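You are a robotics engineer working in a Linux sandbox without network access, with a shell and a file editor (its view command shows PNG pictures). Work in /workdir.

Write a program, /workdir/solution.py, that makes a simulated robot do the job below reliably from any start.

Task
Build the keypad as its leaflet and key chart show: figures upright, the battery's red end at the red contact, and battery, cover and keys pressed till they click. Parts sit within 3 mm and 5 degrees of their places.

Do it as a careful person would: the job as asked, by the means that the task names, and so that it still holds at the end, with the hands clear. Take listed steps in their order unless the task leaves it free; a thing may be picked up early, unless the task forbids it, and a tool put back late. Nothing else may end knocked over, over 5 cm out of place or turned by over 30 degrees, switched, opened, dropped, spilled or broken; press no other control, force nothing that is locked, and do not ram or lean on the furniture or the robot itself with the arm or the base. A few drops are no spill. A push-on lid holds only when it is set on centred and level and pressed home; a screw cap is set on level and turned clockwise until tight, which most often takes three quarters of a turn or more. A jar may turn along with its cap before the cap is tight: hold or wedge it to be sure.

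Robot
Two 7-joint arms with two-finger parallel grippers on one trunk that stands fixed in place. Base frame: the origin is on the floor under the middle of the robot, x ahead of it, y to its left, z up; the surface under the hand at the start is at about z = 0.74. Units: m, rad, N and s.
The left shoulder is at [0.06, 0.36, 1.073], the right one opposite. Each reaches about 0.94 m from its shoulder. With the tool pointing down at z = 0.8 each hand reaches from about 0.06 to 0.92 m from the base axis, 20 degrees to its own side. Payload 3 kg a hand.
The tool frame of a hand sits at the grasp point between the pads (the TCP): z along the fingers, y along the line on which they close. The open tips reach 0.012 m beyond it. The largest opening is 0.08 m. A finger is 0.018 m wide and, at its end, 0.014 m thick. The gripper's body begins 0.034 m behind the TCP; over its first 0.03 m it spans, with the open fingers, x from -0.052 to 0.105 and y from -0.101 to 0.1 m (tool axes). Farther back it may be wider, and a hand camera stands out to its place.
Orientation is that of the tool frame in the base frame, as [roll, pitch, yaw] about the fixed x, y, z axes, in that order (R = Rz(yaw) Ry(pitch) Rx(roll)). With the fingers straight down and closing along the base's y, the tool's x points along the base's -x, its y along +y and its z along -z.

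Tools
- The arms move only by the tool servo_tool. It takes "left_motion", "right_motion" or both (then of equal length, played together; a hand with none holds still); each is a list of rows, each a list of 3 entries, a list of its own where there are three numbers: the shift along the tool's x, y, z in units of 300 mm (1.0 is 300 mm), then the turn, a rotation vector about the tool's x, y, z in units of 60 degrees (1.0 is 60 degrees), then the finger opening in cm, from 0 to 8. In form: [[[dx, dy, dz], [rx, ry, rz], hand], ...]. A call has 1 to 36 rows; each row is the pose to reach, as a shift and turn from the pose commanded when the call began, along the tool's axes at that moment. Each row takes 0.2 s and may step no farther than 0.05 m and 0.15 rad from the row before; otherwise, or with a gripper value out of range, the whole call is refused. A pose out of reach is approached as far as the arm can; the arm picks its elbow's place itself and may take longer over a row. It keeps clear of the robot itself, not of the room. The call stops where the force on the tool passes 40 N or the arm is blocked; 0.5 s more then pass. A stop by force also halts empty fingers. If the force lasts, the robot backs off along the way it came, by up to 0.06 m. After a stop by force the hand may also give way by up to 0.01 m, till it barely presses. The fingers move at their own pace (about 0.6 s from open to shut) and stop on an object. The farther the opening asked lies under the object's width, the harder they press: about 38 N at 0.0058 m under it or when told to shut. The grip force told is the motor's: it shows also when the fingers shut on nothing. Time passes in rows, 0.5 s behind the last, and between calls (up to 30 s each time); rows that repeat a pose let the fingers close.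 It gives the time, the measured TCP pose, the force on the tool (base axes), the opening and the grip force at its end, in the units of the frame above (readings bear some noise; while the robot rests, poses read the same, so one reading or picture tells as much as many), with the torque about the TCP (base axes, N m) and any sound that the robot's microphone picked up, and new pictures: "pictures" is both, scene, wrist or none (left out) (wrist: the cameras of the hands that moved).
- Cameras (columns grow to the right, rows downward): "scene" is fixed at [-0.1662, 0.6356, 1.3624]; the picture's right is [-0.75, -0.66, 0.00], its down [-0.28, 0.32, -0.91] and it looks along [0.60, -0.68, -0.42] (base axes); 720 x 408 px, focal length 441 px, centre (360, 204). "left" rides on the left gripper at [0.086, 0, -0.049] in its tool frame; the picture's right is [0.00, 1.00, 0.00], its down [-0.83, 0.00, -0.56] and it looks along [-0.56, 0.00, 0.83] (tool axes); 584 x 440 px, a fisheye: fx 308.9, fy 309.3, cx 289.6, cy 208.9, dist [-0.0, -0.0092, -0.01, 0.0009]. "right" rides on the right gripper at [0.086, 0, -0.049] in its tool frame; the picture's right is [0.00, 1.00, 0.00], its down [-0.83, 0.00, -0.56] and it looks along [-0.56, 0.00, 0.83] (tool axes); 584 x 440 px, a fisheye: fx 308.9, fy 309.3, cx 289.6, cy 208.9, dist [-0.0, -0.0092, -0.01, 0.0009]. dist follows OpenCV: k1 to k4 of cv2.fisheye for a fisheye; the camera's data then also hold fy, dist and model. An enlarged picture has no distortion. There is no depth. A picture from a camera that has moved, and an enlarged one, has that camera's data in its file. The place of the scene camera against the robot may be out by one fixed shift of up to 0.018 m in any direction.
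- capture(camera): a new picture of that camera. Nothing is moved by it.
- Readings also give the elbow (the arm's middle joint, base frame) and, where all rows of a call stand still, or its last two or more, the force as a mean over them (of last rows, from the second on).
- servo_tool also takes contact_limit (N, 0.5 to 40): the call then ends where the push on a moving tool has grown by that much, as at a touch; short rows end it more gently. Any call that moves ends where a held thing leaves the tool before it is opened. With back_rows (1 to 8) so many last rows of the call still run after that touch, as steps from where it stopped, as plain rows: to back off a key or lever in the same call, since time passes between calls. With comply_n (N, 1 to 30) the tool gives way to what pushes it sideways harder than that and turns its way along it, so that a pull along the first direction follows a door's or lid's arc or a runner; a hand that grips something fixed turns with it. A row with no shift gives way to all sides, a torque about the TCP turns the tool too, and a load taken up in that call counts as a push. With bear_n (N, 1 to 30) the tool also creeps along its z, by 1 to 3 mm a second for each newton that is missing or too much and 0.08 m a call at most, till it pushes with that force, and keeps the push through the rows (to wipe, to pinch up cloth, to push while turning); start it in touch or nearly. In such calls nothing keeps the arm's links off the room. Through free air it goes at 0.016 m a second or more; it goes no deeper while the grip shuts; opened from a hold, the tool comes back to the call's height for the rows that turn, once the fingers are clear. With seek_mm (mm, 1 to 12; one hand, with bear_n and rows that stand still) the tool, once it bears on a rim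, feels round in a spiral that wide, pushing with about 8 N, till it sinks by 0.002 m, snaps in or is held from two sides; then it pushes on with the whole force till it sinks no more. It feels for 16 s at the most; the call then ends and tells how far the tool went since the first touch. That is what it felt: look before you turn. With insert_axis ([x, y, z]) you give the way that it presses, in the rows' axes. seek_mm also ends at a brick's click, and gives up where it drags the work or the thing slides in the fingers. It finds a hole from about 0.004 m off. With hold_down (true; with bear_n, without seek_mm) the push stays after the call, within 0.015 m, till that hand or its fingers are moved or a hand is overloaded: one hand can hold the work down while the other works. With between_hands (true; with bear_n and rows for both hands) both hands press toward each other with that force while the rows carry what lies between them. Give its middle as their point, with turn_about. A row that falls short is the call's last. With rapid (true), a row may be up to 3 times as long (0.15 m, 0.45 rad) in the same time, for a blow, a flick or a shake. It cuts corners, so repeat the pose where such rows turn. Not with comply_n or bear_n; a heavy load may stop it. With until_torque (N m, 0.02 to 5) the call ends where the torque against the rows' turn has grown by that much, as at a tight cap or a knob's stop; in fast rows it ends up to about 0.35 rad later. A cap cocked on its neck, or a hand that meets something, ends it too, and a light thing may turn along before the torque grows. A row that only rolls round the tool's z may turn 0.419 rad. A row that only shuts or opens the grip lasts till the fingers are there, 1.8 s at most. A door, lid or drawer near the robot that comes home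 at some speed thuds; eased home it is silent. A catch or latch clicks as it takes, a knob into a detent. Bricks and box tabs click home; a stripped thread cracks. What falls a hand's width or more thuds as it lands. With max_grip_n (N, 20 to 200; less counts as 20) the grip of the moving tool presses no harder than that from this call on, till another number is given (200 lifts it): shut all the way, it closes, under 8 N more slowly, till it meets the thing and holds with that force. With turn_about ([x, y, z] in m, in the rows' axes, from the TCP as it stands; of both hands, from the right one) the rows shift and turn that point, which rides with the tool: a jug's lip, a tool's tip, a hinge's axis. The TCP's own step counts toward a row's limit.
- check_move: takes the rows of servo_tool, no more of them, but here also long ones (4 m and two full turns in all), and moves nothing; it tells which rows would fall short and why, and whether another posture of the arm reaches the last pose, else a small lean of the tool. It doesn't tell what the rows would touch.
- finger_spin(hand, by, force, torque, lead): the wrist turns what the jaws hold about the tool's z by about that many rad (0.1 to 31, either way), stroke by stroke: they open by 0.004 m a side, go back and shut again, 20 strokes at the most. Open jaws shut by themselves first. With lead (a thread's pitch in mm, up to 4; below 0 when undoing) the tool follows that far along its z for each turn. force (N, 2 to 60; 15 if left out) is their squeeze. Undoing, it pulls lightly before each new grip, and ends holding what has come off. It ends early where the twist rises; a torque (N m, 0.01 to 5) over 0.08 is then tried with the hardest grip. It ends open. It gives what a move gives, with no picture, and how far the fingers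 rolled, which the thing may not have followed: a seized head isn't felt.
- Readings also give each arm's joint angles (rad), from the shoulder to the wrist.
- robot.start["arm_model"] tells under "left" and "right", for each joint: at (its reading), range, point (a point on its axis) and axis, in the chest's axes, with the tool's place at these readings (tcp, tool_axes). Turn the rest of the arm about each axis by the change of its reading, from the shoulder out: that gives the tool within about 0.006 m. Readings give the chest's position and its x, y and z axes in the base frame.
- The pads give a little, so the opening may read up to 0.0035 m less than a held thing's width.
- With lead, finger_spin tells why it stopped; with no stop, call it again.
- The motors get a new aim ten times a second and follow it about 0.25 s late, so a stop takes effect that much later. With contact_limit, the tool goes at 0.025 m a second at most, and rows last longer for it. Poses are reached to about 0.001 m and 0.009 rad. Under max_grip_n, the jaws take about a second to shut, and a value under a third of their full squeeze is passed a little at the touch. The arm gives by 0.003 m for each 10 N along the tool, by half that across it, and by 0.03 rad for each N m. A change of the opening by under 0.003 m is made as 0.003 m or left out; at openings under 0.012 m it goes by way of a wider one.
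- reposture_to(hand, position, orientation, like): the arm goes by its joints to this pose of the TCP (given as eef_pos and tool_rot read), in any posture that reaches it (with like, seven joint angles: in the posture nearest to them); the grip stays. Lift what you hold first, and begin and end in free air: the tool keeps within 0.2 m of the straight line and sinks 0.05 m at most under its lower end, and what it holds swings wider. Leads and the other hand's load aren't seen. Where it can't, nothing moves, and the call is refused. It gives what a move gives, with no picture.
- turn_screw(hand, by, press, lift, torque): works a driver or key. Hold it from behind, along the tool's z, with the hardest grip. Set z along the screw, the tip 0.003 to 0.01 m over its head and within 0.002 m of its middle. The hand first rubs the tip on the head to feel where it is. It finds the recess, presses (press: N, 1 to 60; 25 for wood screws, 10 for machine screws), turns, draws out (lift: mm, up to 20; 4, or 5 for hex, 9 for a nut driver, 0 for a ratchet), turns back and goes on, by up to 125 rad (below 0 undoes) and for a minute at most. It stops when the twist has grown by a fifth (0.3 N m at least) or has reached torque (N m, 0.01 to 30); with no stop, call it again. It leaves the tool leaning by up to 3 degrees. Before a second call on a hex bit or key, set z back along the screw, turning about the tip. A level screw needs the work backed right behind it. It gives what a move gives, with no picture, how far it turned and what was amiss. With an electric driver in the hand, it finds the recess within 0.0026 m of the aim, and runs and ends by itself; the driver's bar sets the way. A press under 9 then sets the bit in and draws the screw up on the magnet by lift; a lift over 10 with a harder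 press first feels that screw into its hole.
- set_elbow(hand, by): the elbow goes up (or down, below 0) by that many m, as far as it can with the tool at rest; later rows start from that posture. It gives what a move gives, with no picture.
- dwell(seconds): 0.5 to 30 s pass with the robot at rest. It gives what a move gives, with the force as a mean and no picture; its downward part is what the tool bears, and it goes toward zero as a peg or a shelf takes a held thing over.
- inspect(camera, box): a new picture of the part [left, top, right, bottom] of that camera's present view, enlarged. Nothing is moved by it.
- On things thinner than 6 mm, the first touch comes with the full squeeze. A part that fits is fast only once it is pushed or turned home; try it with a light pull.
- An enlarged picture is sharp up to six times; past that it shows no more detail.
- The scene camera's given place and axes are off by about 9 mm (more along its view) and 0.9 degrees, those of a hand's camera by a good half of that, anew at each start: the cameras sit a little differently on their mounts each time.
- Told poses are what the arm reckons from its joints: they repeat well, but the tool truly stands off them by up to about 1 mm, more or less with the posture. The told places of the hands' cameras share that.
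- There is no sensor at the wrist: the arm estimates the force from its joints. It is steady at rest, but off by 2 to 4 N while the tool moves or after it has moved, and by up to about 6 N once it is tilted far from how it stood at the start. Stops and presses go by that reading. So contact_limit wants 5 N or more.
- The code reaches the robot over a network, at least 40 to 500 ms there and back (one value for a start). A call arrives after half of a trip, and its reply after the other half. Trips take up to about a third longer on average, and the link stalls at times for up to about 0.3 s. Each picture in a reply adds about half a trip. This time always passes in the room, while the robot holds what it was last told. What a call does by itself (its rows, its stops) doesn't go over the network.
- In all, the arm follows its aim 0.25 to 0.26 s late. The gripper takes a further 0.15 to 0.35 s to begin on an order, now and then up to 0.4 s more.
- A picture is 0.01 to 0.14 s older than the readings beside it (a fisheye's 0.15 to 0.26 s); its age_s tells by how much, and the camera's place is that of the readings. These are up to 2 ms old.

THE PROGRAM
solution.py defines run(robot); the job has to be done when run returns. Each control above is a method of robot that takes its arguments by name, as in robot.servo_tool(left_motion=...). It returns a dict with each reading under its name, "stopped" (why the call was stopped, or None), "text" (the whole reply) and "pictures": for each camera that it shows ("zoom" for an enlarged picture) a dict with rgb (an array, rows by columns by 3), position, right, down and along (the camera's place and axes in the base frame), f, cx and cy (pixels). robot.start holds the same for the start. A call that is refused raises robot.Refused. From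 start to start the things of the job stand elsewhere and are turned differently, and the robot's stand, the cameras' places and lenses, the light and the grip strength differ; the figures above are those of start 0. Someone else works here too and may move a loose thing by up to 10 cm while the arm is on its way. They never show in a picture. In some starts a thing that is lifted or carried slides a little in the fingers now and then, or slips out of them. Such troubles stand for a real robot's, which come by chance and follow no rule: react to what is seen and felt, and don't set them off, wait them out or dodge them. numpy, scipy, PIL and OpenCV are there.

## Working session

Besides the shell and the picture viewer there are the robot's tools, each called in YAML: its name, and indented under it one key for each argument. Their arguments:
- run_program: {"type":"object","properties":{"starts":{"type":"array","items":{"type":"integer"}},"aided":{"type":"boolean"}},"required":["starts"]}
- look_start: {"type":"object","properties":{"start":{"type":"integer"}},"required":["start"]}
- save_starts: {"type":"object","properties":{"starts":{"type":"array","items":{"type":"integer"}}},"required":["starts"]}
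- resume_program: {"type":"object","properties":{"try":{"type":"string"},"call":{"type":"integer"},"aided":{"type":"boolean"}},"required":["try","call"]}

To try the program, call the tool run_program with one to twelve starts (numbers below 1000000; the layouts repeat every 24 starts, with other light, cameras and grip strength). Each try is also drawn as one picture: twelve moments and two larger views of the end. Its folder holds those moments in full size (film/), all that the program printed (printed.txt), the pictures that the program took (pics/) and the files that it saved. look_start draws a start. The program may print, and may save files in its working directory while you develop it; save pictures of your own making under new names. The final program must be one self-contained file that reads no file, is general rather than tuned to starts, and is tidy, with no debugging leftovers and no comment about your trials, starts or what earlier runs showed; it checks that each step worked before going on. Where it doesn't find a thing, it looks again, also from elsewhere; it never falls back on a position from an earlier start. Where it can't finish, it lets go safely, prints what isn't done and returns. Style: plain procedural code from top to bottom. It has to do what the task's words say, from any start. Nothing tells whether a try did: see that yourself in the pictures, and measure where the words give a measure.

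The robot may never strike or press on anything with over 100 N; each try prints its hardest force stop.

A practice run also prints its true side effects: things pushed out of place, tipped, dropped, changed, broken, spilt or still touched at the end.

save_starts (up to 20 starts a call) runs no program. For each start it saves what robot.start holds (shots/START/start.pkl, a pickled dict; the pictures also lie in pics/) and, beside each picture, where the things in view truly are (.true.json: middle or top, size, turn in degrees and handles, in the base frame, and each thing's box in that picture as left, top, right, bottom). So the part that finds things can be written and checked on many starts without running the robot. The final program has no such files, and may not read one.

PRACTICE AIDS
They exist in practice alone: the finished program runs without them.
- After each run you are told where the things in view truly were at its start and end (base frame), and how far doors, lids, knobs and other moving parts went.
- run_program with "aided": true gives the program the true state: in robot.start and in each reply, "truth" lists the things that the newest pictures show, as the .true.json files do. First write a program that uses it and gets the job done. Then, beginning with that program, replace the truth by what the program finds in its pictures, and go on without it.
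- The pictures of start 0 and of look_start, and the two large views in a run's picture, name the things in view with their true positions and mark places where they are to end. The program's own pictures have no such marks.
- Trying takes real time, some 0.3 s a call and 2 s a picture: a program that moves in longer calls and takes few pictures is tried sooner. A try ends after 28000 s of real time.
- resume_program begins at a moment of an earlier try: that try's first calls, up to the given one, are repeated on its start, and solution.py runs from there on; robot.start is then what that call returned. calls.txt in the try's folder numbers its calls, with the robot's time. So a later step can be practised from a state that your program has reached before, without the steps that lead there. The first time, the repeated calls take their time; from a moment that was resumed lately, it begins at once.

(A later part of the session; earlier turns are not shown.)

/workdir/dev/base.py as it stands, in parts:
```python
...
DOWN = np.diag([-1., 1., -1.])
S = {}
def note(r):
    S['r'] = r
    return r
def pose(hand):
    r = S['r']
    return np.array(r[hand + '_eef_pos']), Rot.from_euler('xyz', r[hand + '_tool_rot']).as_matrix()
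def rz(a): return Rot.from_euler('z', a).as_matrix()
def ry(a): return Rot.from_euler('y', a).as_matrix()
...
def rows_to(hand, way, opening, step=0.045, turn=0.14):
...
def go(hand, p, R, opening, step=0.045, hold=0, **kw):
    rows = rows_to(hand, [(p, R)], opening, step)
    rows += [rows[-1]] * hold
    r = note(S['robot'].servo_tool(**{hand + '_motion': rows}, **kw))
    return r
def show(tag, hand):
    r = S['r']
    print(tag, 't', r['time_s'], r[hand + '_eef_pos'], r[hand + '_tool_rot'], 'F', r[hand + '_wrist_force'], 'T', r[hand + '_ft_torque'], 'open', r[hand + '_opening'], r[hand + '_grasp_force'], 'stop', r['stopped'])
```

View /workdir/runs/004_start0/film.png

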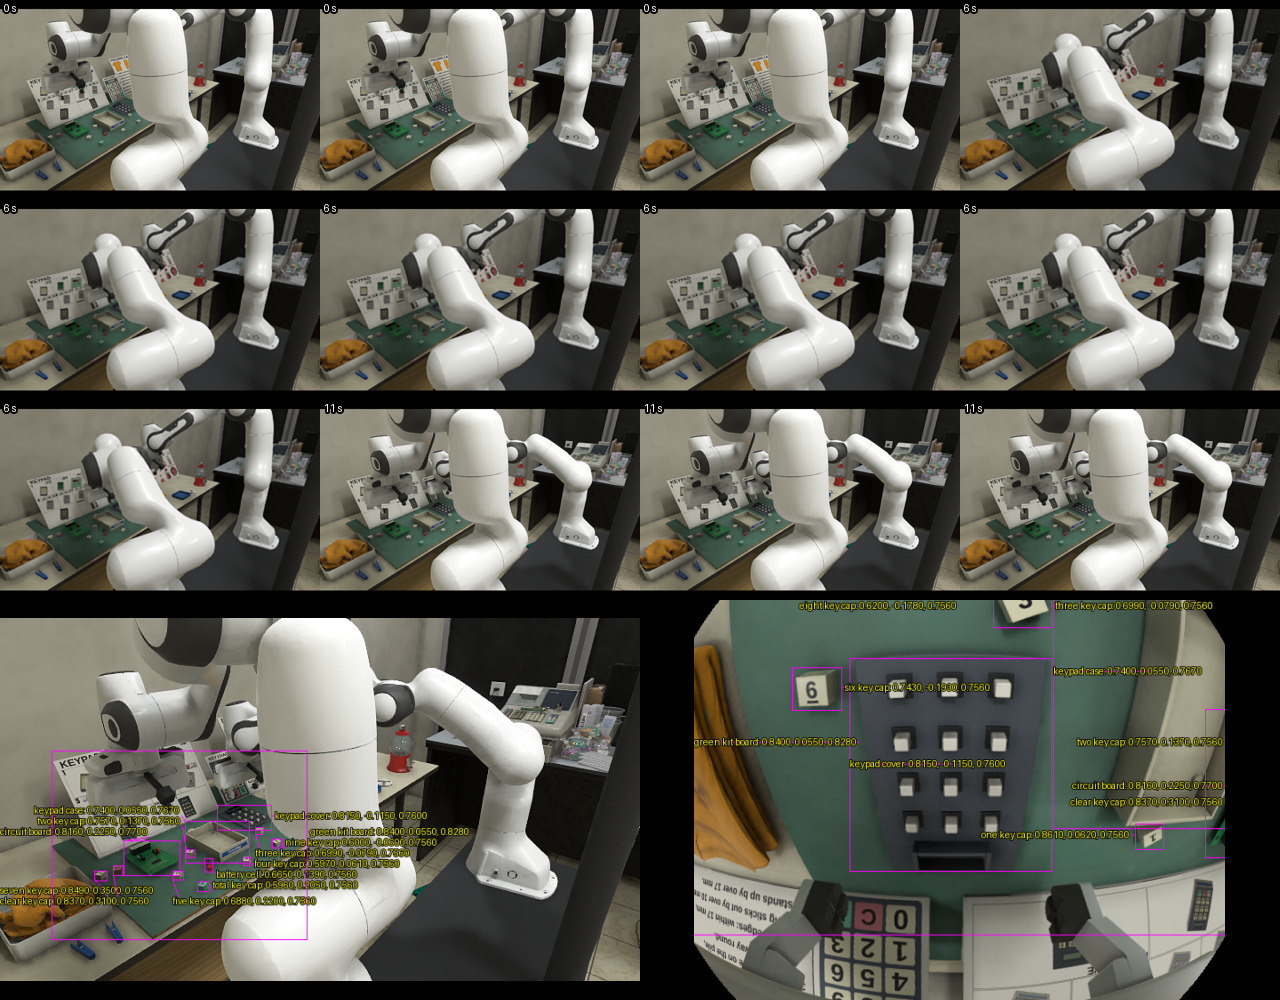

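```bash
cd /workdir; cat > dev/mont.py <<'E'
import sys,cv2,numpy as np
# usage: mont.py out cols scale files...
out,cols,sc=sys.argv[1],int(sys.argv[2]),float(sys.argv[3])
ims=[]
for f in sys.argv[4:]:
    im=cv2.imread(f)
    im=cv2.rotate(im,cv2.ROTATE_180)
    im=cv2.resize(im,None,fx=sc,fy=sc,interpolation=cv2.INTER_AREA if sc<1 else cv2.INTER_CUBIC)
    cv2.putText(im,f.split('/')[-1][:-4],(5,15),0,0.5,(0,255,255),1)
    ims.append(im)
h=max(i.shape[0] for i in ims);w=max(i.shape[1] for i in ims)
rows=(len(ims)+cols-1)//cols
M=np.zeros((rows*h,cols*w,3),np.uint8)
for k,i in enumerate(ims):
    M[k//cols*h:k//cols*h+i.shape[0],k%cols*w:k%cols*w+i.shape[1]]=i
cv2.imwrite(out,M)
E
P=runs/004_start0/pics; python3 dev/mont.py dev/m.png 2 1 $P/006_zoom.png $P/005_zoom.png $P/004_zoom.png $P/003_zoom.png;  python3 dev/mont.py dev/m2.png 3 1 $P/002_zoom.png $P/007_left.png $P/008_zoom.png $P/009_left.png $P/011_zoom.png $P/014_zoom.png
```

```text
(no output)
```

View /workdir/dev/m.png

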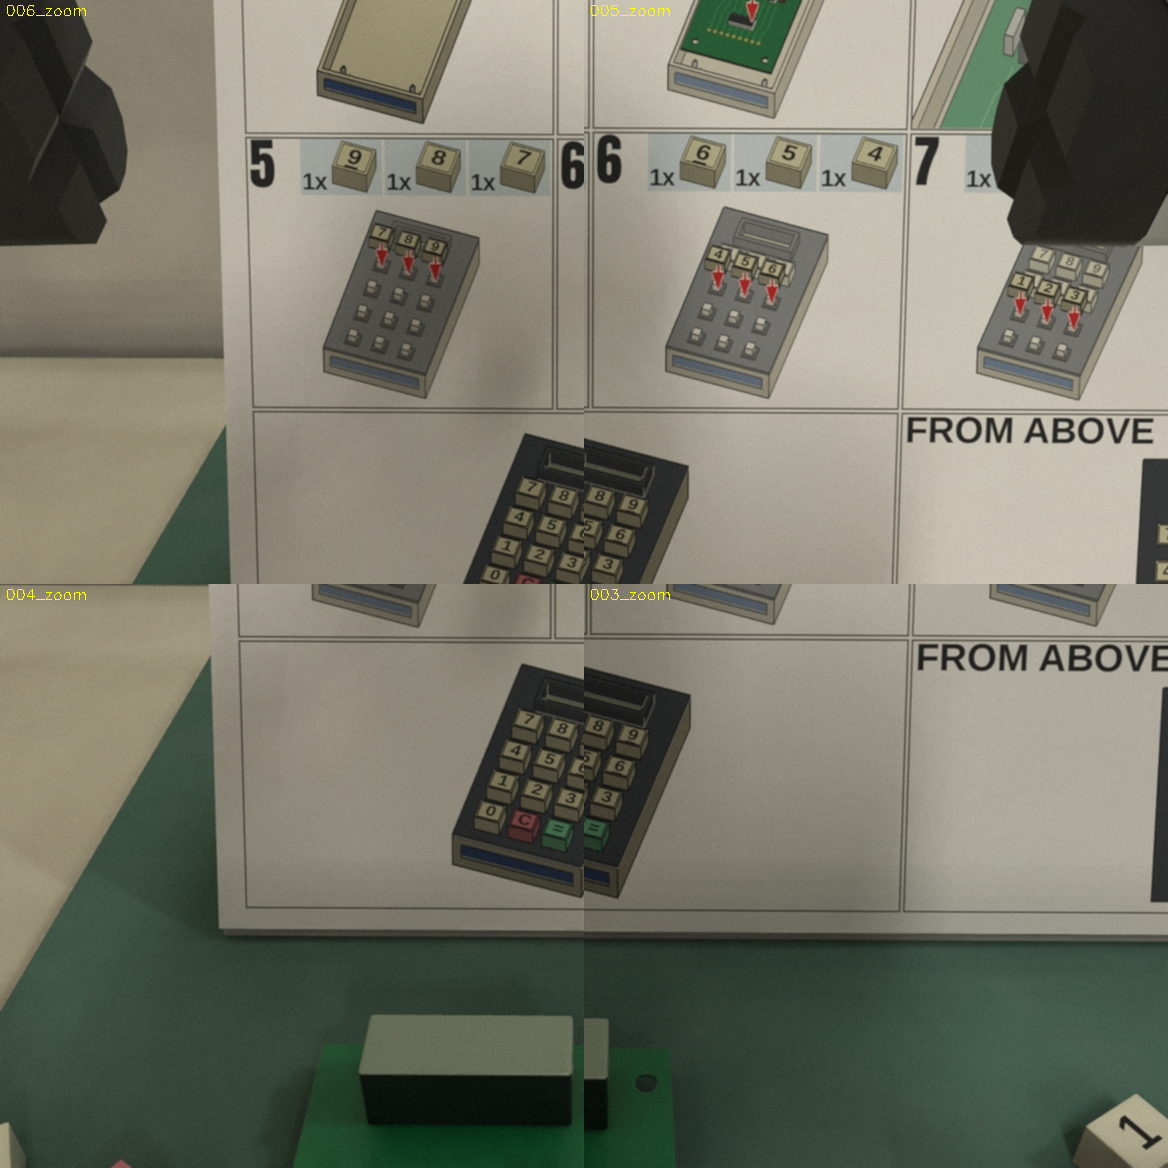

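View /workdir/dev/m2.png

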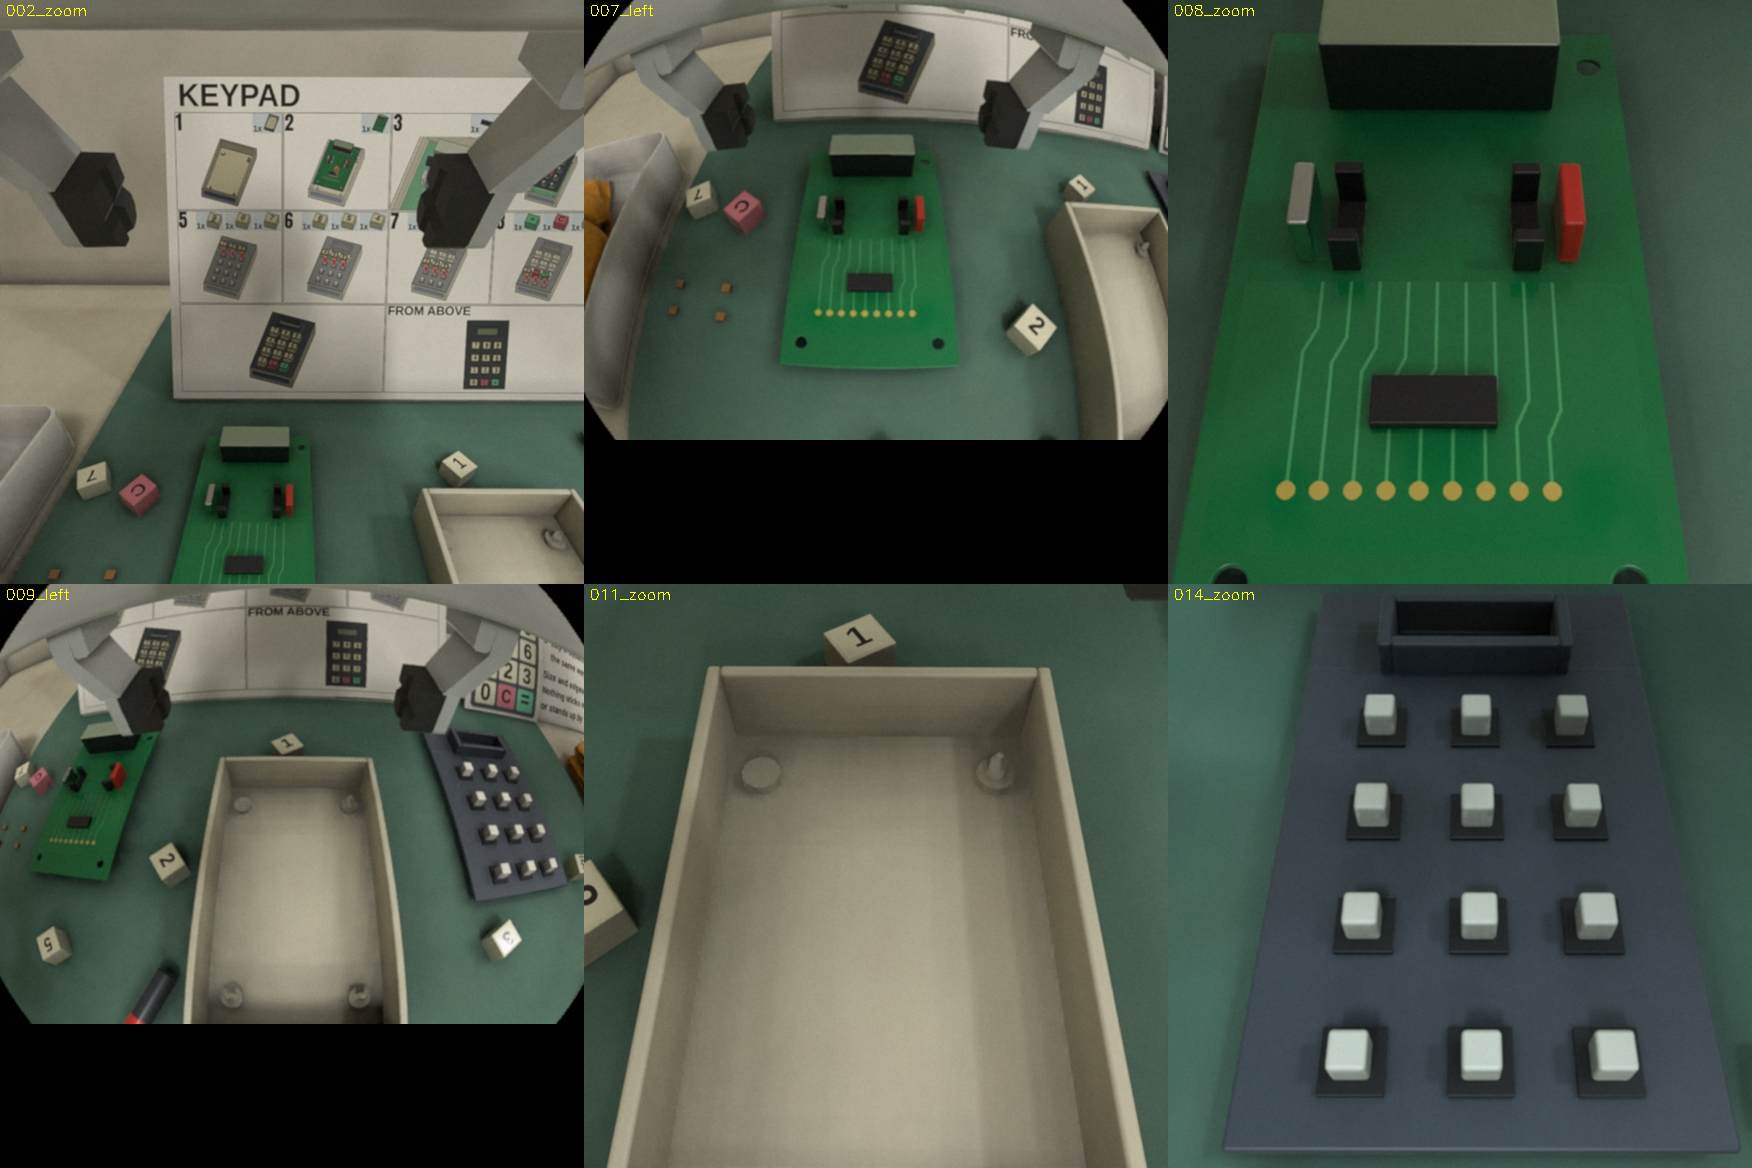

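```bash
cd /workdir; cat > dev/e2.py <<'E'
def look_at(campos, target, up=(0,0,1)):
    # tool pose such that the hand camera is at campos looking at target; picture upright-down free
    a = np.array(target,float)-campos; a/=np.linalg.norm(a)
    d = np.array(up,float); d = d - a*(d@a); d/=np.linalg.norm(d)   # picture's down := up (picture is upside down)
    r = np.cross(d,a)
    Rc = np.stack([r,d,a],1)
    Rt = np.stack([[0,1,0],[-0.8263,0,-0.5632],[-0.5632,0,0.8263]],1)
    R = Rc@Rt.T
    R = Rot.from_matrix(R).as_matrix()
    return np.array(campos)-R@np.array([0.086,0,-0.049]), R
def run(robot):
    S['robot'] = robot; note(robot.start)
    r = go('left', [0.76, 0.14, 1.05], ry(-0.45) @ DOWN, 0.08, pictures='wrist')
    for t in r['truth']: print(t)
    for box in ([120,200,240,290],[220,200,340,290],[330,200,450,290]):
        z = robot.inspect(camera='left', box=box)
    # left hand as a model; the right looks at it
    go('left', [0.55, 0.15, 0.98], DOWN, 0.08)
    p,R = look_at(np.array([0.55,-0.15,0.99]), [0.55,0.15,1.01], up=(0,0,1))
    print(p, robot.check_move(right_motion=rows_to('right',[(p,R)],0.08,4,9))['text'])
    p,R = look_at(np.array([0.55,-0.20,0.98]), [0.55,0.15,1.01], up=(0,0,-1))
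    print(p, robot.check_move(right_motion=rows_to('right',[(p,R)],0.08,4,9))['text'])
    p,R = look_at(np.array([0.55,-0.20,0.98]), [0.55,0.15,1.01], up=(1,0,0))
    print(p, robot.check_move(right_motion=rows_to('right',[(p,R)],0.08,4,9))['text'])
    r = go('right', p, R, 0.08, pictures='wrist'); show('r','right')
    for yaw in (0, np.pi/2):
        for op in (0.08,0.02):
            go('left', [0.55, 0.15, 0.98], rz(yaw)@DOWN, op, hold=5); show('l','left')
            z = robot.inspect(camera='right', box=[170,90,410,330])
            z = robot.inspect(camera='right', box=[225,165,345,255])
            pickle.dump((pose('left'),op,z['pictures']['zoom']),open(f'g_{yaw:.1f}_{op}.pkl','wb'))
E
cat dev/base.py dev/e2.py > solution.py
```

```text
(no output)
```

run_program:
  starts: [0]
  aided: true

```text
start 0: the program ran to its end; ended at 20 s after 21 calls; force stops 0; side effects: none; picture: runs/005_start0/film.png
truly, at the start (base frame, m): circuit board middle [0.816, 0.225, 0.77], turned -90.0 degrees; battery cell middle [0.665, 0.139, 0.756], turned 154.0 degrees; keypad cover middle [0.815, -0.115, 0.76], turned -90.0 degrees; seven key cap middle [0.849, 0.35, 0.756], turned 116.0 degrees; eight key cap middle [0.62, -0.178, 0.756], turned 171.0 degrees; nine key cap middle [0.6, -0.06, 0.756], turned 82.0 degrees; four key cap middle [0.597, 0.061, 0.756], turned 129.0 degrees; five key cap middle [0.688, 0.22, 0.756], turned 128.0 degrees; six key cap middle [0.743, -0.193, 0.756], turned 86.0 degrees; one key cap middle [0.861, 0.062, 0.756], turned -58.0 degrees; two key cap middle [0.757, 0.137, 0.756], turned -140.0 degrees; three key cap middle [0.699, -0.079, 0.756], turned 115.0 degrees; zero key cap middle [0.588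, -0.231, 0.756], turned 11.0 degrees; clear key cap middle [0.837, 0.31, 0.756], turned 145.0 degrees; total key cap middle [0.596, 0.205, 0.756], turned -62.0 degrees; peg middle [0.62, -0.32, 0.746], turned 5.0 degrees
truly, at the end (base frame, m): circuit board middle [0.816, 0.225, 0.77], turned -90.0 degrees; battery cell middle [0.665, 0.139, 0.756], turned 154.0 degrees; keypad cover middle [0.815, -0.115, 0.76], turned -90.0 degrees; seven key cap middle [0.849, 0.35, 0.756], turned 116.0 degrees; nine key cap middle [0.6, -0.06, 0.756], turned 82.0 degrees; four key cap middle [0.597, 0.061, 0.756], turned 129.0 degrees; five key cap middle [0.688, 0.22, 0.756], turned 128.0 degrees; six key cap middle [0.743, -0.193, 0.756], turned 86.0 degrees; one key cap middle [0.861, 0.062, 0.756], turned -58.0 degrees; two key cap middle [0.757, 0.137, 0.756], turned -140.0 degrees; three key cap middle [0.699, -0.079, 0.756], turned 115.0 degrees; clear key cap middle [0.837, 0.31, 0.756], turned 145.0 degrees; total key cap middle [0.596, 0.205, 0.756], turned -62.0 degrees; keypad case middle [0.74, 0.055, 0.767], turned -90.0 degrees; peg middle [0.62, 0.42, 0.746], turned -6.0 degrees; green kit board middle [0.84, 0.055, 0.828], turned -90.0 degrees
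764]}
{'name': 'eight key cap', 'centre': [0.62, -0.178, 0.756], 'size': [0.02, 0.018, 0.015], 'yaw': 171.0, 'tilt': 0, 'foot_top_z': [0.749, 0.764]}
{'name': 'nine key cap', 'centre': [0.6, -0.06, 0.756], 'size': [0.02, 0.018, 0.015], 'yaw': 82.0, 'tilt': 0, 'foot_top_z': [0.749, 0.764]}
{'name': 'four key cap', 'centre': [0.597, 0.061, 0.756], 'size': [0.02, 0.018, 0.015], 'yaw': 129.0, 'tilt': 0, 'foot_top_z': [0.749, 0.764]}
{'name': 'five key cap', 'centre': [0.688, 0.22, 0.756], 'size': [0.02, 0.018, 0.015], 'yaw': 128.0, 'tilt': 0, 'foot_top_z': [0.749, 0.764]}
{'name': 'six key cap', 'centre': [0.743, -0.193, 0.756], 'size': [0.02, 0.018, 0.015], 'yaw': 86.0, 'tilt': 0, 'foot_top_z': [0.749, 0.764]}
{'name': 'one key cap', 'centre': [0.861, 0.062, 0.756], 'size': [0.02, 0.018, 0.015], 'yaw': -58.0, 'tilt': 0, 'foot_top_z': [0.749, 0.764]}
{'name': 'two key cap', 'centre': [0.757, 0.137, 0.756], 'size': [0.02, 0.018, 0.015], 'yaw': -140.0, 'tilt': 0, 'foot_top_z': [0.749, 0.764]}
{'name': 'three key cap', 'centre': [0.699, -0.079, 0.756], 'size': [0.02, 0.018, 0.015], 'yaw': 115.0, 'tilt': 0, 'foot_top_z': [0.749, 0.764]}
{'name': 'zero key cap', 'centre': [0.588, -0.231, 0.756], 'size': [0.02, 0.018, 0.015], 'yaw': 11.0, 'tilt': 0, 'foot_top_z': [0.749, 0.764]}
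{'name': 'clear key cap', 'centre': [0.837, 0.31, 0.756], 'size': [0.02, 0.018, 0.015], 'yaw': 145.0, 'tilt': 0, 'foot_top_z': [0.749, 0.764]}
{'name': 'total key cap', 'centre': [0.596, 0.205, 0.756], 'size': [0.02, 0.018, 0.015], 'yaw': -62.0, 'tilt': 0, 'foot_top_z': [0.749, 0.764]}
{'name': 'peg', 'centre': [0.62, -0.32, 0.746], 'size': [0.072, 0.017, 0.012], 'yaw': 5.0, 'tilt': 0, 'foot_top_z': [0.74, 0.752]}
[ 0.55       -0.06416284  1.0392847 ] every row is in reach
[ 0.55       -0.10768744  0.94428739] every row is in reach
[ 0.59346574 -0.11139946  0.98759433] every row is in reach
r t 8.5 [0.5928, -0.1108, 0.9882] [1.504, 0.046, -2.543] F [3.8, -2.8, -1.5] T [0.25, 0.18, 0.28] open 0.0801 0.0 stop None
l t 10.4 [0.5506, 0.1502, 0.98] [3.14, 0.002, 3.14] F [1.0, 0.6, 0.2] T [-0.06, 0.12, 0.03] open 0.0801 0.2 stop None
l t 12.7 [0.5501, 0.1498, 0.9802] [3.14, -0.005, 3.14] F [1.1, 1.0, -0.6] T [-0.09, 0.15, 0.04] open 0.0202 0.1 stop None
l t 17.2 [0.5497, 0.1498, 0.9799] [3.138, 0.0, -1.567] F [-2.2, -0.6, -1.4] T [-0.04, -0.33, 0.22] open 0.0801 0.0 stop None
l t 19.6 [0.5496, 0.1502, 0.9797] [-3.136, 0.0, -1.573] F [0.6, -0.9, 0.1] T [0.01, -0.06, 0.24] open 0.0196 0.1 stop None
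```

```bash
cd /workdir; P=runs/005_start0/pics; ls $P runs/005_start0; grep -v "key cap" runs/005_start0/printed.txt | head; python3 dev/mont.py dev/m.png 3 1 $P/00[234]_zoom.png;  python3 dev/mont.py dev/m2.png 4 0.8 $P/01*_zoom.png $P/02*_zoom.png
```

```text
runs/005_start0:
calls.txt
film
film.png
g_0.0_0.02.pkl
g_0.0_0.08.pkl
g_1.6_0.02.pkl
g_1.6_0.08.pkl
pics
printed.txt
solution.py

runs/005_start0/pics:
000_left.json
000_left.png
000_right.json
000_right.png
000_scene.json
000_scene.png
001_left.json
001_left.png
002_zoom.json
002_zoom.png
003_zoom.json
003_zoom.png
004_zoom.json
004_zoom.png
009_right.json
009_right.png
012_zoom.json
012_zoom.png
013_zoom.json
013_zoom.png
015_zoom.json
015_zoom.png
016_zoom.json
016_zoom.png
019_zoom.json
019_zoom.png
020_zoom.json
020_zoom.png
022_zoom.json
022_zoom.png
023_zoom.json
023_zoom.png
{'name': 'circuit board', 'centre': [0.816, 0.225, 0.77], 'size': [0.088, 0.15, 0.023], 'yaw': -90.0, 'tilt': 0, 'foot_top_z': [0.759, 0.782]}
{'name': 'battery cell', 'centre': [0.665, 0.139, 0.756], 'size': [0.05, 0.014, 0.014], 'yaw': 154.0, 'tilt': 0, 'foot_top_z': [0.749, 0.763]}
{'name': 'keypad cover', 'centre': [0.815, -0.115, 0.76], 'size': [0.104, 0.172, 0.022], 'yaw': -90.0, 'tilt': 0, 'foot_top_z': [0.749, 0.771]}
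{'name': 'peg', 'centre': [0.62, -0.32, 0.746], 'size': [0.072, 0.017, 0.012], 'yaw': 5.0, 'tilt': 0, 'foot_top_z': [0.74, 0.752]}
[ 0.55       -0.06416284  1.0392847 ] every row is in reach
[ 0.55       -0.10768744  0.94428739] every row is in reach
[ 0.59346574 -0.11139946  0.98759433] every row is in reach
r t 8.5 [0.5928, -0.1108, 0.9882] [1.504, 0.046, -2.543] F [3.8, -2.8, -1.5] T [0.25, 0.18, 0.28] open 0.0801 0.0 stop None
l t 10.4 [0.5506, 0.1502, 0.98] [3.14, 0.002, 3.14] F [1.0, 0.6, 0.2] T [-0.06, 0.12, 0.03] open 0.0801 0.2 stop None
l t 12.7 [0.5501, 0.1498, 0.9802] [3.14, -0.005, 3.14] F [1.1, 1.0, -0.6] T [-0.09, 0.15, 0.04] open 0.0202 0.1 stop None
```

View /workdir/dev/m.png

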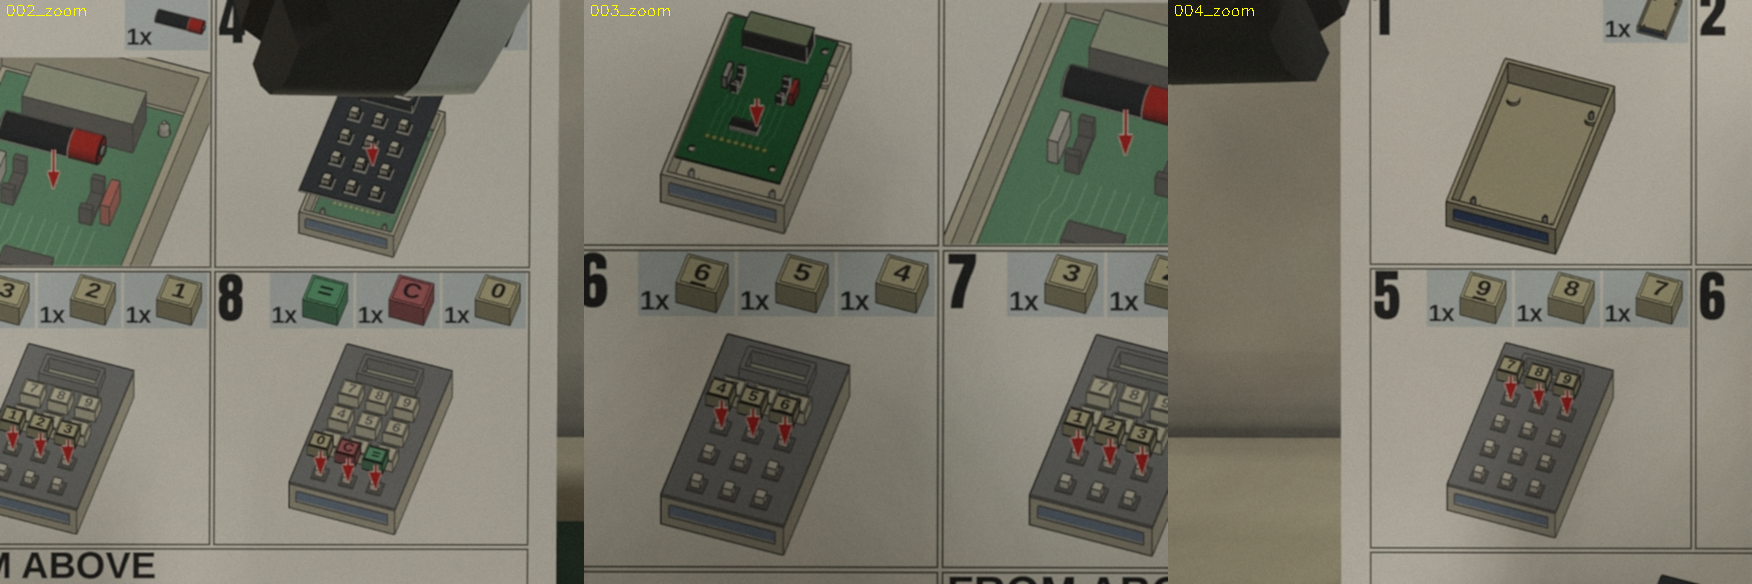

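View /workdir/dev/m2.png

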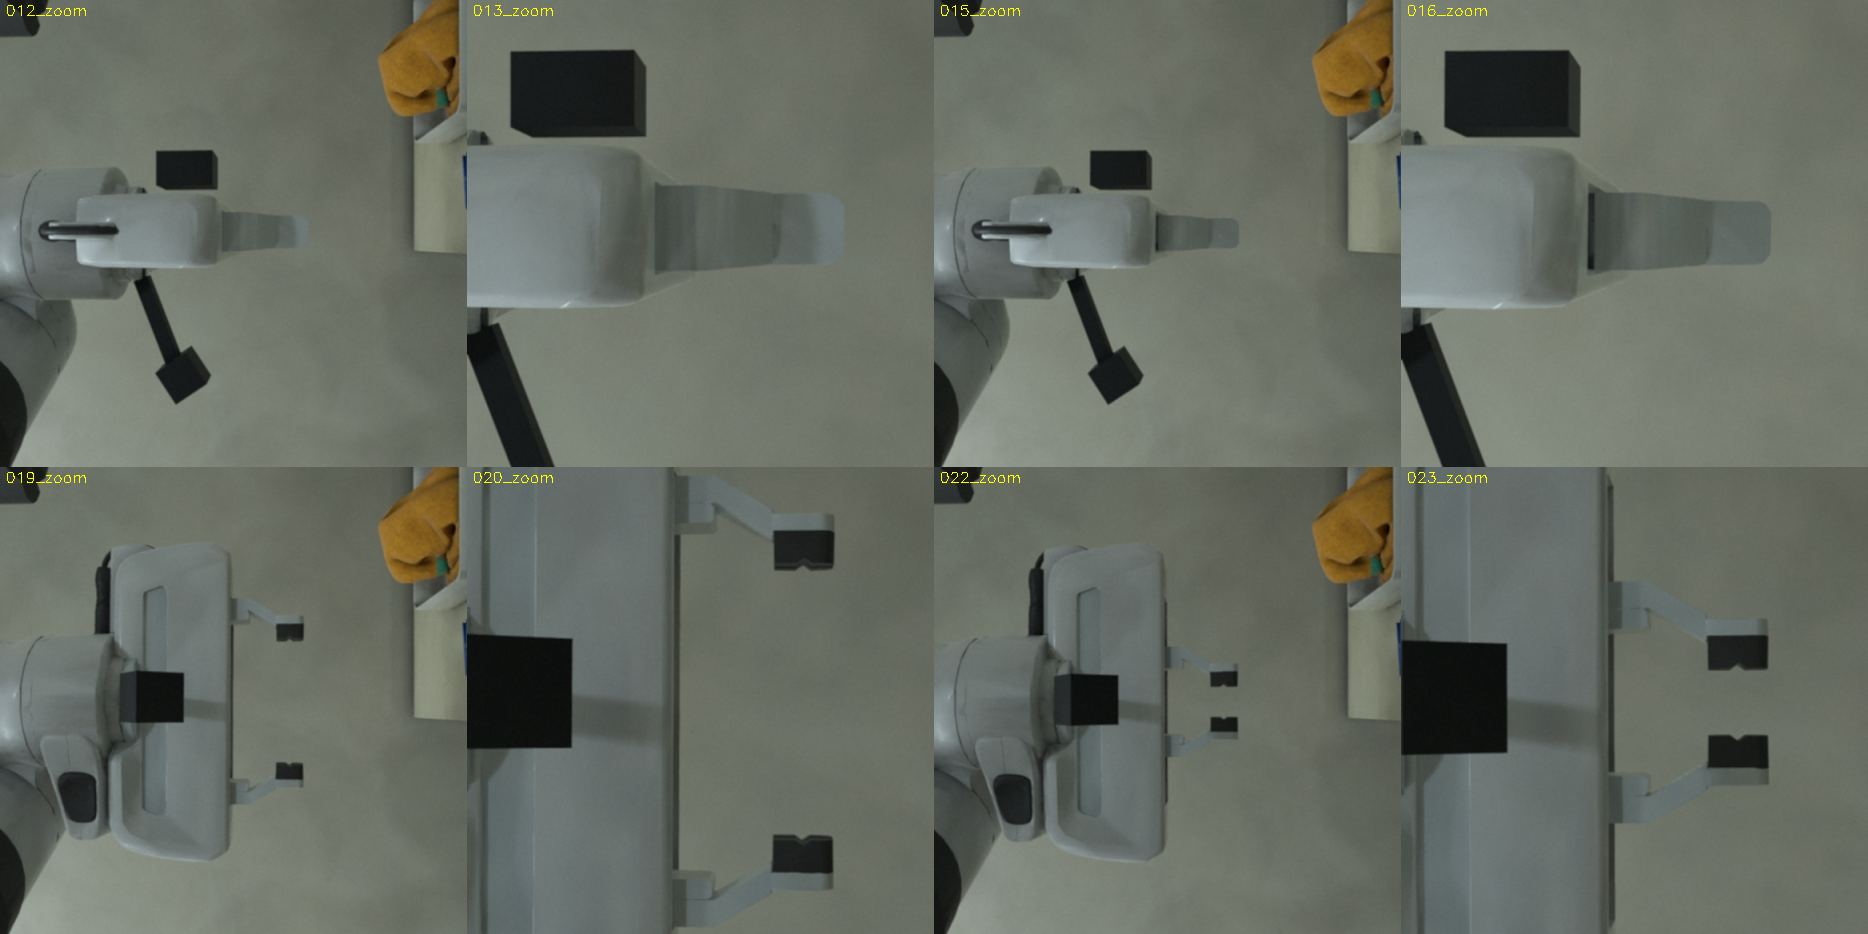

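```bash
cd /workdir; cat > dev/vis.py <<'E'
import numpy as np, cv2, json, pickle
def load(path):
    c=json.load(open(path[:-4]+'.json')); c={k:(np.array(v) if isinstance(v,list) else v) for k,v in c.items()}
    c['rgb']=cv2.imread(path)[:,:,::-1].copy(); return c
def project(c,P):
    d=np.asarray(P,float)-c['position']
    x,y,z=d@c['right'],d@c['down'],d@c['along']
    if c.get('model')=='fisheye':
        r=np.hypot(x,y)+1e-12; t=np.arctan2(r,z); k=c['dist']
        td=t*(1+k[0]*t**2+k[1]*t**4+k[2]*t**6+k[3]*t**8)
        return np.stack([c['cx']+c['f']*td*x/r,c['cy']+c['fy']*td*y/r],-1)
    return np.stack([c['cx']+c['f']*x/z,c['cy']+c['f']*y/z],-1)
def plane(c,o,eu,ev,ur,vr,res):
    u=np.arange(ur[0],ur[1],res); v=np.arange(vr[0],vr[1],res)
    P=np.asarray(o)+u[None,:,None]*np.asarray(eu)+v[:,None,None]*np.asarray(ev)
    m=project(c,P).astype(np.float32)
    return cv2.remap(c['rgb'],m[...,0],m[...,1],cv2.INTER_CUBIC)
def grid(im,ur,vr,res,step=0.01):
    im=im.copy(); ov=im.copy()
    for u in np.arange(np.ceil(ur[0]/step)*step,ur[1],step):
        x=int(round((u-ur[0])/res)); cv2.line(ov,(x,0),(x,im.shape[0]),(255,0,0),1); cv2.putText(im,f'{u*1000:.0f}',(x+1,10),0,0.35,(255,255,0),1)
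    for v in np.arange(np.ceil(vr[0]/step)*step,vr[1],step):
        y=int(round((v-vr[0])/res)); cv2.line(ov,(0,y),(im.shape[1],y),(255,0,0),1); cv2.putText(im,f'{v*1000:.0f}',(0,y-1),0,0.35,(255,255,0),1)
    return cv2.addWeighted(im,0.75,ov,0.25,0)
def save(n,im): cv2.imwrite(n,im[:,:,::-1])
E
cat > dev/t.py <<'E'
from vis import *
P='../runs/005_start0/'
(p,R),op,z=pickle.load(open(P+'g_0.0_0.02.pkl','rb'))
c=load(P+'pics/015_zoom.png')
a=grid(plane(c,p,R[:,0],R[:,2],(-0.07,0.12),(-0.16,0.03),0.00025),(-0.07,0.12),(-0.16,0.03),0.00025)
(p,R),op,z=pickle.load(open(P+'g_1.6_0.02.pkl','rb'))
c=load(P+'pics/022_zoom.png')
b=grid(plane(c,p,R[:,1],R[:,2],(-0.11,0.11),(-0.16,0.03),0.00025),(-0.11,0.11),(-0.16,0.03),0.00025)
save('m.png',np.hstack([a,b]))
E
cd dev; python3 t.py
```

```text
(no output)
```

View /workdir/dev/m.png

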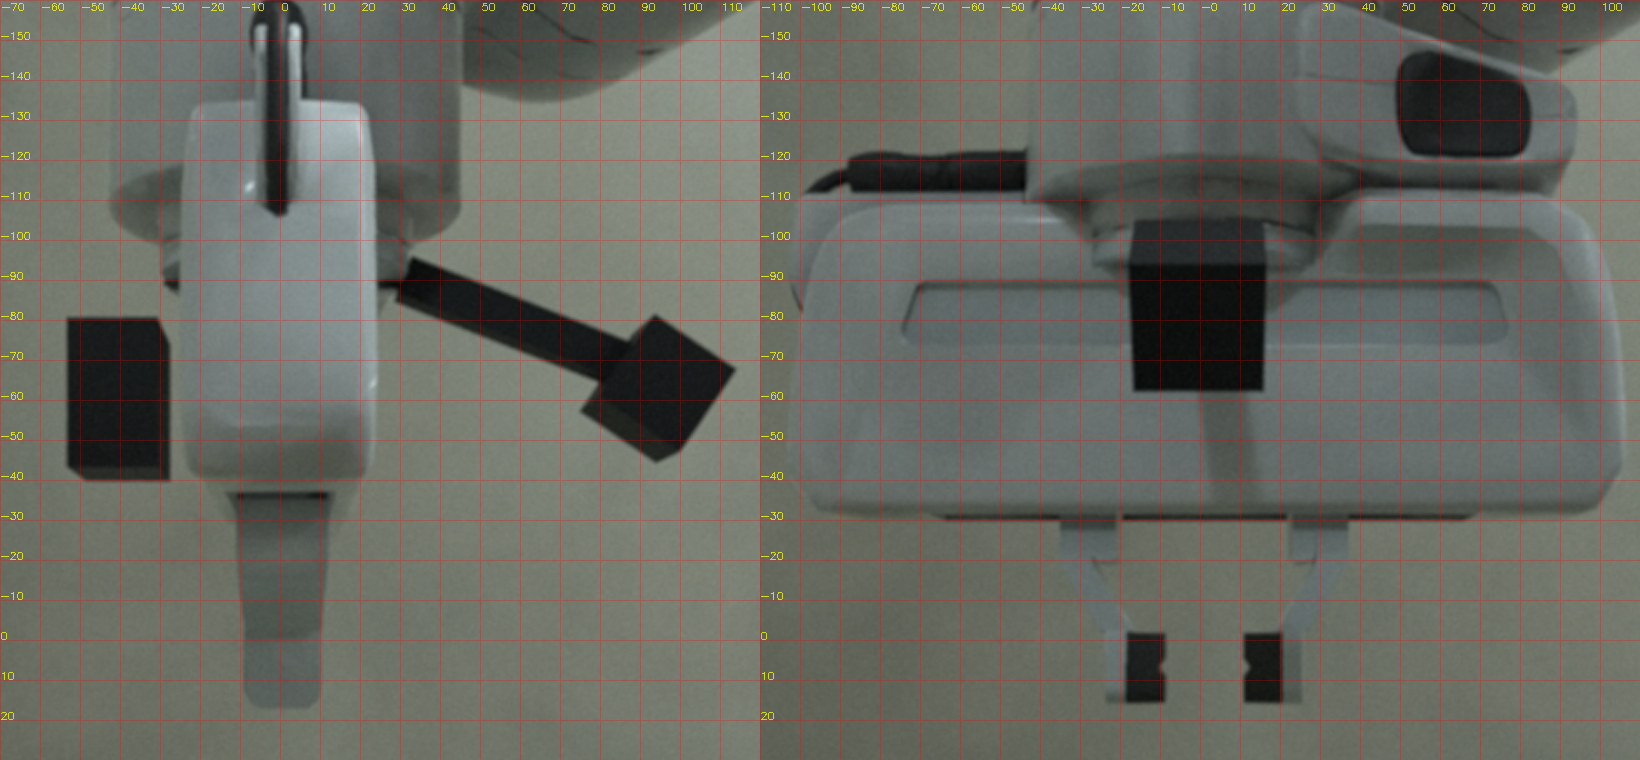

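```bash
cd /workdir; cat >> dev/base.py <<'E'
SH = {'left': np.array([0.06, 0.36, 1.073]), 'right': np.array([0.06, -0.36, 1.073])}
def stretch(hand, p, R):
    d = np.array(p) - 0.207 * R[:, 2] - SH[hand]
    a = d @ R[:, 2]
    return np.hypot(a, np.linalg.norm(d - a * R[:, 2]) - 0.088)
def proj(c, P):
    d=np.asarray(P,float)-c['position']
    x,y,z=d@c['right'],d@c['down'],d@c['along']
    r=np.hypot(x,y)+1e-12; t=np.arctan2(r,z); k=c['dist']
    td=t*(1+k[0]*t**2+k[1]*t**4+k[2]*t**6+k[3]*t**8)
    return np.stack([c['cx']+c['f']*td*x/r,c['cy']+c['fy']*td*y/r],-1)
CAM_P = np.array([0.086,0,-0.049]); CAM_R = np.stack([[0,1,0],[-0.8263,0,-0.5632],[-0.5632,0,0.8263]],1)
def zoom(hand, pts, name=None):
    p,R = pose(hand); c = dict(S['robot'].start['pictures'][hand]); C=R@CAM_R
    c.update(position=p+R@CAM_P,right=C[:,0],down=C[:,1],along=C[:,2])
    uv = proj(c, pts); lo=np.maximum(uv.min(0),0); hi=np.minimum(uv.max(0),[583,439])
    z = S['robot'].inspect(camera=hand, box=[int(lo[0]),int(lo[1]),int(hi[0]),int(hi[1])])
    z0 = z['pictures']['zoom']
    if name: pickle.dump(dict(z0, reading={k:v for k,v in z.items() if k!='pictures'}, before={k:v for k,v in S['r'].items() if k!='pictures'}, hand=hand), open(name+'.pkl','wb'))
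    return z0
def boxpts(c,h):
    return np.array([[c[0]+a*h[0],c[1]+b*h[1],c[2]+d*h[2]] for a in(-1,1) for b in(-1,1) for d in(-1,1)])
def view_pose(target, dist, yaw, tilt, off=0.1):
    R = rz(yaw)@ry(-tilt)@DOWN
    C = R@CAM_R
    d = C[:,2]*np.cos(off)-C[:,1]*np.sin(off)
    return np.array(target)-dist*d-R@CAM_P, R
E
cat > dev/e3.py <<'E'
def run(robot):
    S['robot'] = robot; note(robot.start)
    for tilt in (0,0.35,0.6,0.8):
        for d in (0.70,0.71,0.715,0.718,0.722):
            R = rz(-0.3)@ry(-tilt)@DOWN
            for rr in np.arange(0.6,1.0,0.0005):
                p = np.array([0.06+rr*np.cos(0.3),0.36-rr*np.sin(0.3),0.77])
                if stretch('left',p,R)>d: break
            print(tilt,d,round(rr,3),robot.check_move(left_motion=rows_to('left',[(p,R)],0.08,4,9))['text'])
    k=0
    go('right',[0.5,-0.35,1.05],DOWN,0.08)
    for name,tg,h,hand in (('board',[0.816,0.225,0.765],[0.085,0.055,0.018],'left'),('case',[0.74,0.055,0.767],[0.095,0.06,0.02],'left'),('cover',[0.815,-0.115,0.76],[0.095,0.06,0.012],'right')):
        if hand=='right': go('left',[0.5,0.35,1.05],DOWN,0.08)
        for dist,yaw,tilt in ((0.2,0,0),(0.22,0,-0.25),(0.2,0.7,0),(0.2,-0.7,0),(0.23,-1.3,0),(0.23,1.3,0),(0.24,0,0.4),(0.17,0.3,0.2)):
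            p,R = view_pose(tg,dist,yaw,tilt)
            if stretch(hand,p,R)>0.712 or p[2]<0.83: print('skip',name,dist,yaw,tilt,p,stretch(hand,p,R)); continue
            go(hand,p,R,0.08,hold=4); show(name,hand)
            zoom(hand,boxpts(tg,h),f'v_{name}_{k}'); k+=1
    # fingers over the mat
    go('right',[0.66,-0.15,0.85],DOWN,0.08,hold=3)
    for op in (0.08,0.04,0.015):
        go('right',[0.6,-0.13,0.80],DOWN,op,hold=5)
        p,R=pose('right')
        zoom('right',p+boxpts([0,0,0],[0.012,op/2+0.02,0.014])@R.T,f'f_{op}')
    go('right',[0.5,-0.35,1.05],DOWN,0.08)
    # is the case loose?
    go('left',[0.74,0.055,0.85],DOWN,0.0,hold=3)
    go('left',[0.70,0.055,0.785],DOWN,0.0,hold=3)
    r=go('left',[0.655,0.055,0.785],DOWN,0.0,step=0.003,contact_limit=10,pictures='wrist'); show('push','left'); print(r['text'][-400:])
    go('left',[0.70,0.055,0.80],DOWN,0.0)
    r=go('left',[0.70,0.055,0.9],DOWN,0.0,pictures='wrist'); print([t for t in r['truth'] if 'cap' not in t['name']])
E
cat dev/base.py dev/e3.py > solution.py
```

```text
(no output)
```

run_program:
  starts: [0]
  aided: true

```text
start 0: the program ran to its end; ended at 101 s after 77 calls; force stops 0; side effects: none; picture: runs/006_start0/film.png
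truly, at the start (base frame, m): circuit board middle [0.816, 0.225, 0.77], turned -90.0 degrees; battery cell middle [0.665, 0.139, 0.756], turned 154.0 degrees; keypad cover middle [0.815, -0.115, 0.76], turned -90.0 degrees; seven key cap middle [0.849, 0.35, 0.756], turned 116.0 degrees; eight key cap middle [0.62, -0.178, 0.756], turned 171.0 degrees; nine key cap middle [0.6, -0.06, 0.756], turned 82.0 degrees; four key cap middle [0.597, 0.061, 0.756], turned 129.0 degrees; five key cap middle [0.688, 0.22, 0.756], turned 128.0 degrees; six key cap middle [0.743, -0.193, 0.756], turned 86.0 degrees; one key cap middle [0.861, 0.062, 0.756], turned -58.0 degrees; two key cap middle [0.757, 0.137, 0.756], turned -140.0 degrees; three key cap middle [0.699, -0.079, 0.756], turned 115.0 degrees; zero key cap middle [0.588, -0.231, 0.756], turned 11.0 degrees; clear key cap middle [0.837, 0.31, 0.756], turned 145.0 degrees; total key cap middle [0.596, 0.205, 0.756], turned -62.0 degrees; peg middle [0.62, -0.32, 0.746], turned 5.0 degrees
truly, at the end (base frame, m): circuit board middle [0.816, 0.225, 0.77], turned -90.0 degrees; battery cell middle [0.665, 0.139, 0.756], turned 154.0 degrees; keypad cover middle [0.815, -0.115, 0.76], turned -90.0 degrees; seven key cap middle [0.849, 0.35, 0.756], turned 116.0 degrees; eight key cap middle [0.62, -0.178, 0.756], turned 171.0 degrees; nine key cap middle [0.6, -0.06, 0.756], turned 82.0 degrees; four key cap middle [0.597, 0.061, 0.756], turned 128.0 degrees; five key cap middle [0.688, 0.22, 0.756], turned 128.0 degrees; six key cap middle [0.743, -0.193, 0.756], turned 86.0 degrees; one key cap middle [0.861, 0.062, 0.756], turned -58.0 degrees; two key cap middle [0.757, 0.137, 0.756], turned -140.0 degrees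; three key cap middle [0.699, -0.079, 0.756], turned 115.0 degrees; zero key cap middle [0.588, -0.231, 0.756], turned 11.0 degrees; clear key cap middle [0.837, 0.31, 0.756], turned 145.0 degrees; total key cap middle [0.596, 0.205, 0.756], turned -63.0 degrees; keypad case middle [0.732, 0.055, 0.767], turned -90.0 degrees
1 0.1 stop None
case t 49.0 [0.65, 0.054, 0.9052] [-3.14, 0.4, -3.14] F [0.6, 0.5, -0.9] T [-0.05, -0.02, 0.08] open 0.0801 0.0 stop None
case t 51.2 [0.7252, 0.051, 0.866] [-3.138, 0.201, -2.838] F [1.3, 1.6, -0.5] T [-0.25, 0.18, 0.16] open 0.0801 0.0 stop None
cover t 57.5 [0.8058, -0.1154, 0.8874] [3.141, 0.0, 3.142] F [1.6, -2.9, 0.0] T [0.4, 0.13, -0.05] open 0.0801 0.1 stop None
skip cover 0.22 0 -0.25 [ 0.83214566 -0.115       0.90449777] 0.7753525972033065
cover t 60.2 [0.8071, -0.121, 0.887] [-3.141, -0.002, -2.445] F [-0.7, -1.4, -0.8] T [0.17, -0.2, -0.09] open 0.0801 0.2 stop None
cover t 63.8 [0.8075, -0.1087, 0.8864] [3.138, -0.002, 2.443] F [2.6, -2.4, 0.6] T [0.35, 0.2, -0.05] open 0.0801 0.0 stop None
cover t 66.5 [0.8089, -0.092, 0.9137] [3.14, 0.008, 1.841] F [-0.4, -2.0, -0.4] T [0.24, -0.1, -0.14] open 0.0801 0.1 stop None
cover t 72.0 [0.809, -0.1381, 0.912] [-3.141, 0.001, -1.842] F [1.2, -0.8, 0.0] T [0.08, 0.22, -0.13] open 0.0801 0.0 stop None
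cover t 75.6 [0.7251, -0.1153, 0.8988] [3.135, 0.394, 3.14] F [2.7, -3.1, -1.4] T [0.44, 0.1, 0.01] open 0.0801 0.1 stop None
cover t 77.9 [0.8005, -0.1196, 0.859] [-3.14, 0.202, -2.843] F [0.3, -0.7, -1.2] T [0.16, -0.04, -0.07] open 0.0801 0.0 stop None
push t 98.6 [0.6592, 0.0553, 0.7859] [-3.142, 0.01, 3.14] F [1.1, 0.8, 1.0] T [-0.12, -0.01, 0.04] open 0.0 28.4 stop stopped in row 16 (left hand): the force on the tool changed by as much as was asked; the commanded pose now lies on the row's line, as far along as the tool got
2, -0.093, 2.471, -0.037, 0.972, 0.056]
right_elbow: [0.042, -0.37, 1.3989]
left joints allow a turn about the tool's z of: [4.712, -2.094]
chest position: [0.0, 0.0, 1.0731]
chest axes: [[1.0, 0.0, 0.0], [0.0, 1.0, 0.0], [0.0, 0.0, 1.0]]
stopped in row 16 (left hand): the force on the tool changed by as much as was asked; the commanded pose now lies on the row's line, as far along as the tool got
[{'name': 'circuit board', 'centre': [0.816, 0.225, 0.77], 'size': [0.088, 0.15, 0.023], 'yaw': -90.0, 'tilt': 0, 'foot_top_z': [0.759, 0.782]}, {'name': 'battery cell', 'centre': [0.665, 0.139, 0.756], 'size': [0.05, 0.014, 0.014], 'yaw': 154.0, 'tilt': 0, 'foot_top_z': [0.749, 0.763]}, {'name': 'keypad cover', 'centre': [0.815, -0.115, 0.76], 'size': [0.104, 0.172, 0.022], 'yaw': -90.0, 'tilt': 0, 'foot_top_z': [0.749, 0.771]}, {'name': 'keypad case', 'centre': [0.732, 0.055, 0.767], 'size': [0.104, 0.172, 0.036], 'yaw': -90.0, 'tilt': 0, 'foot_top_z': [0.749, 0.785]}]
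```

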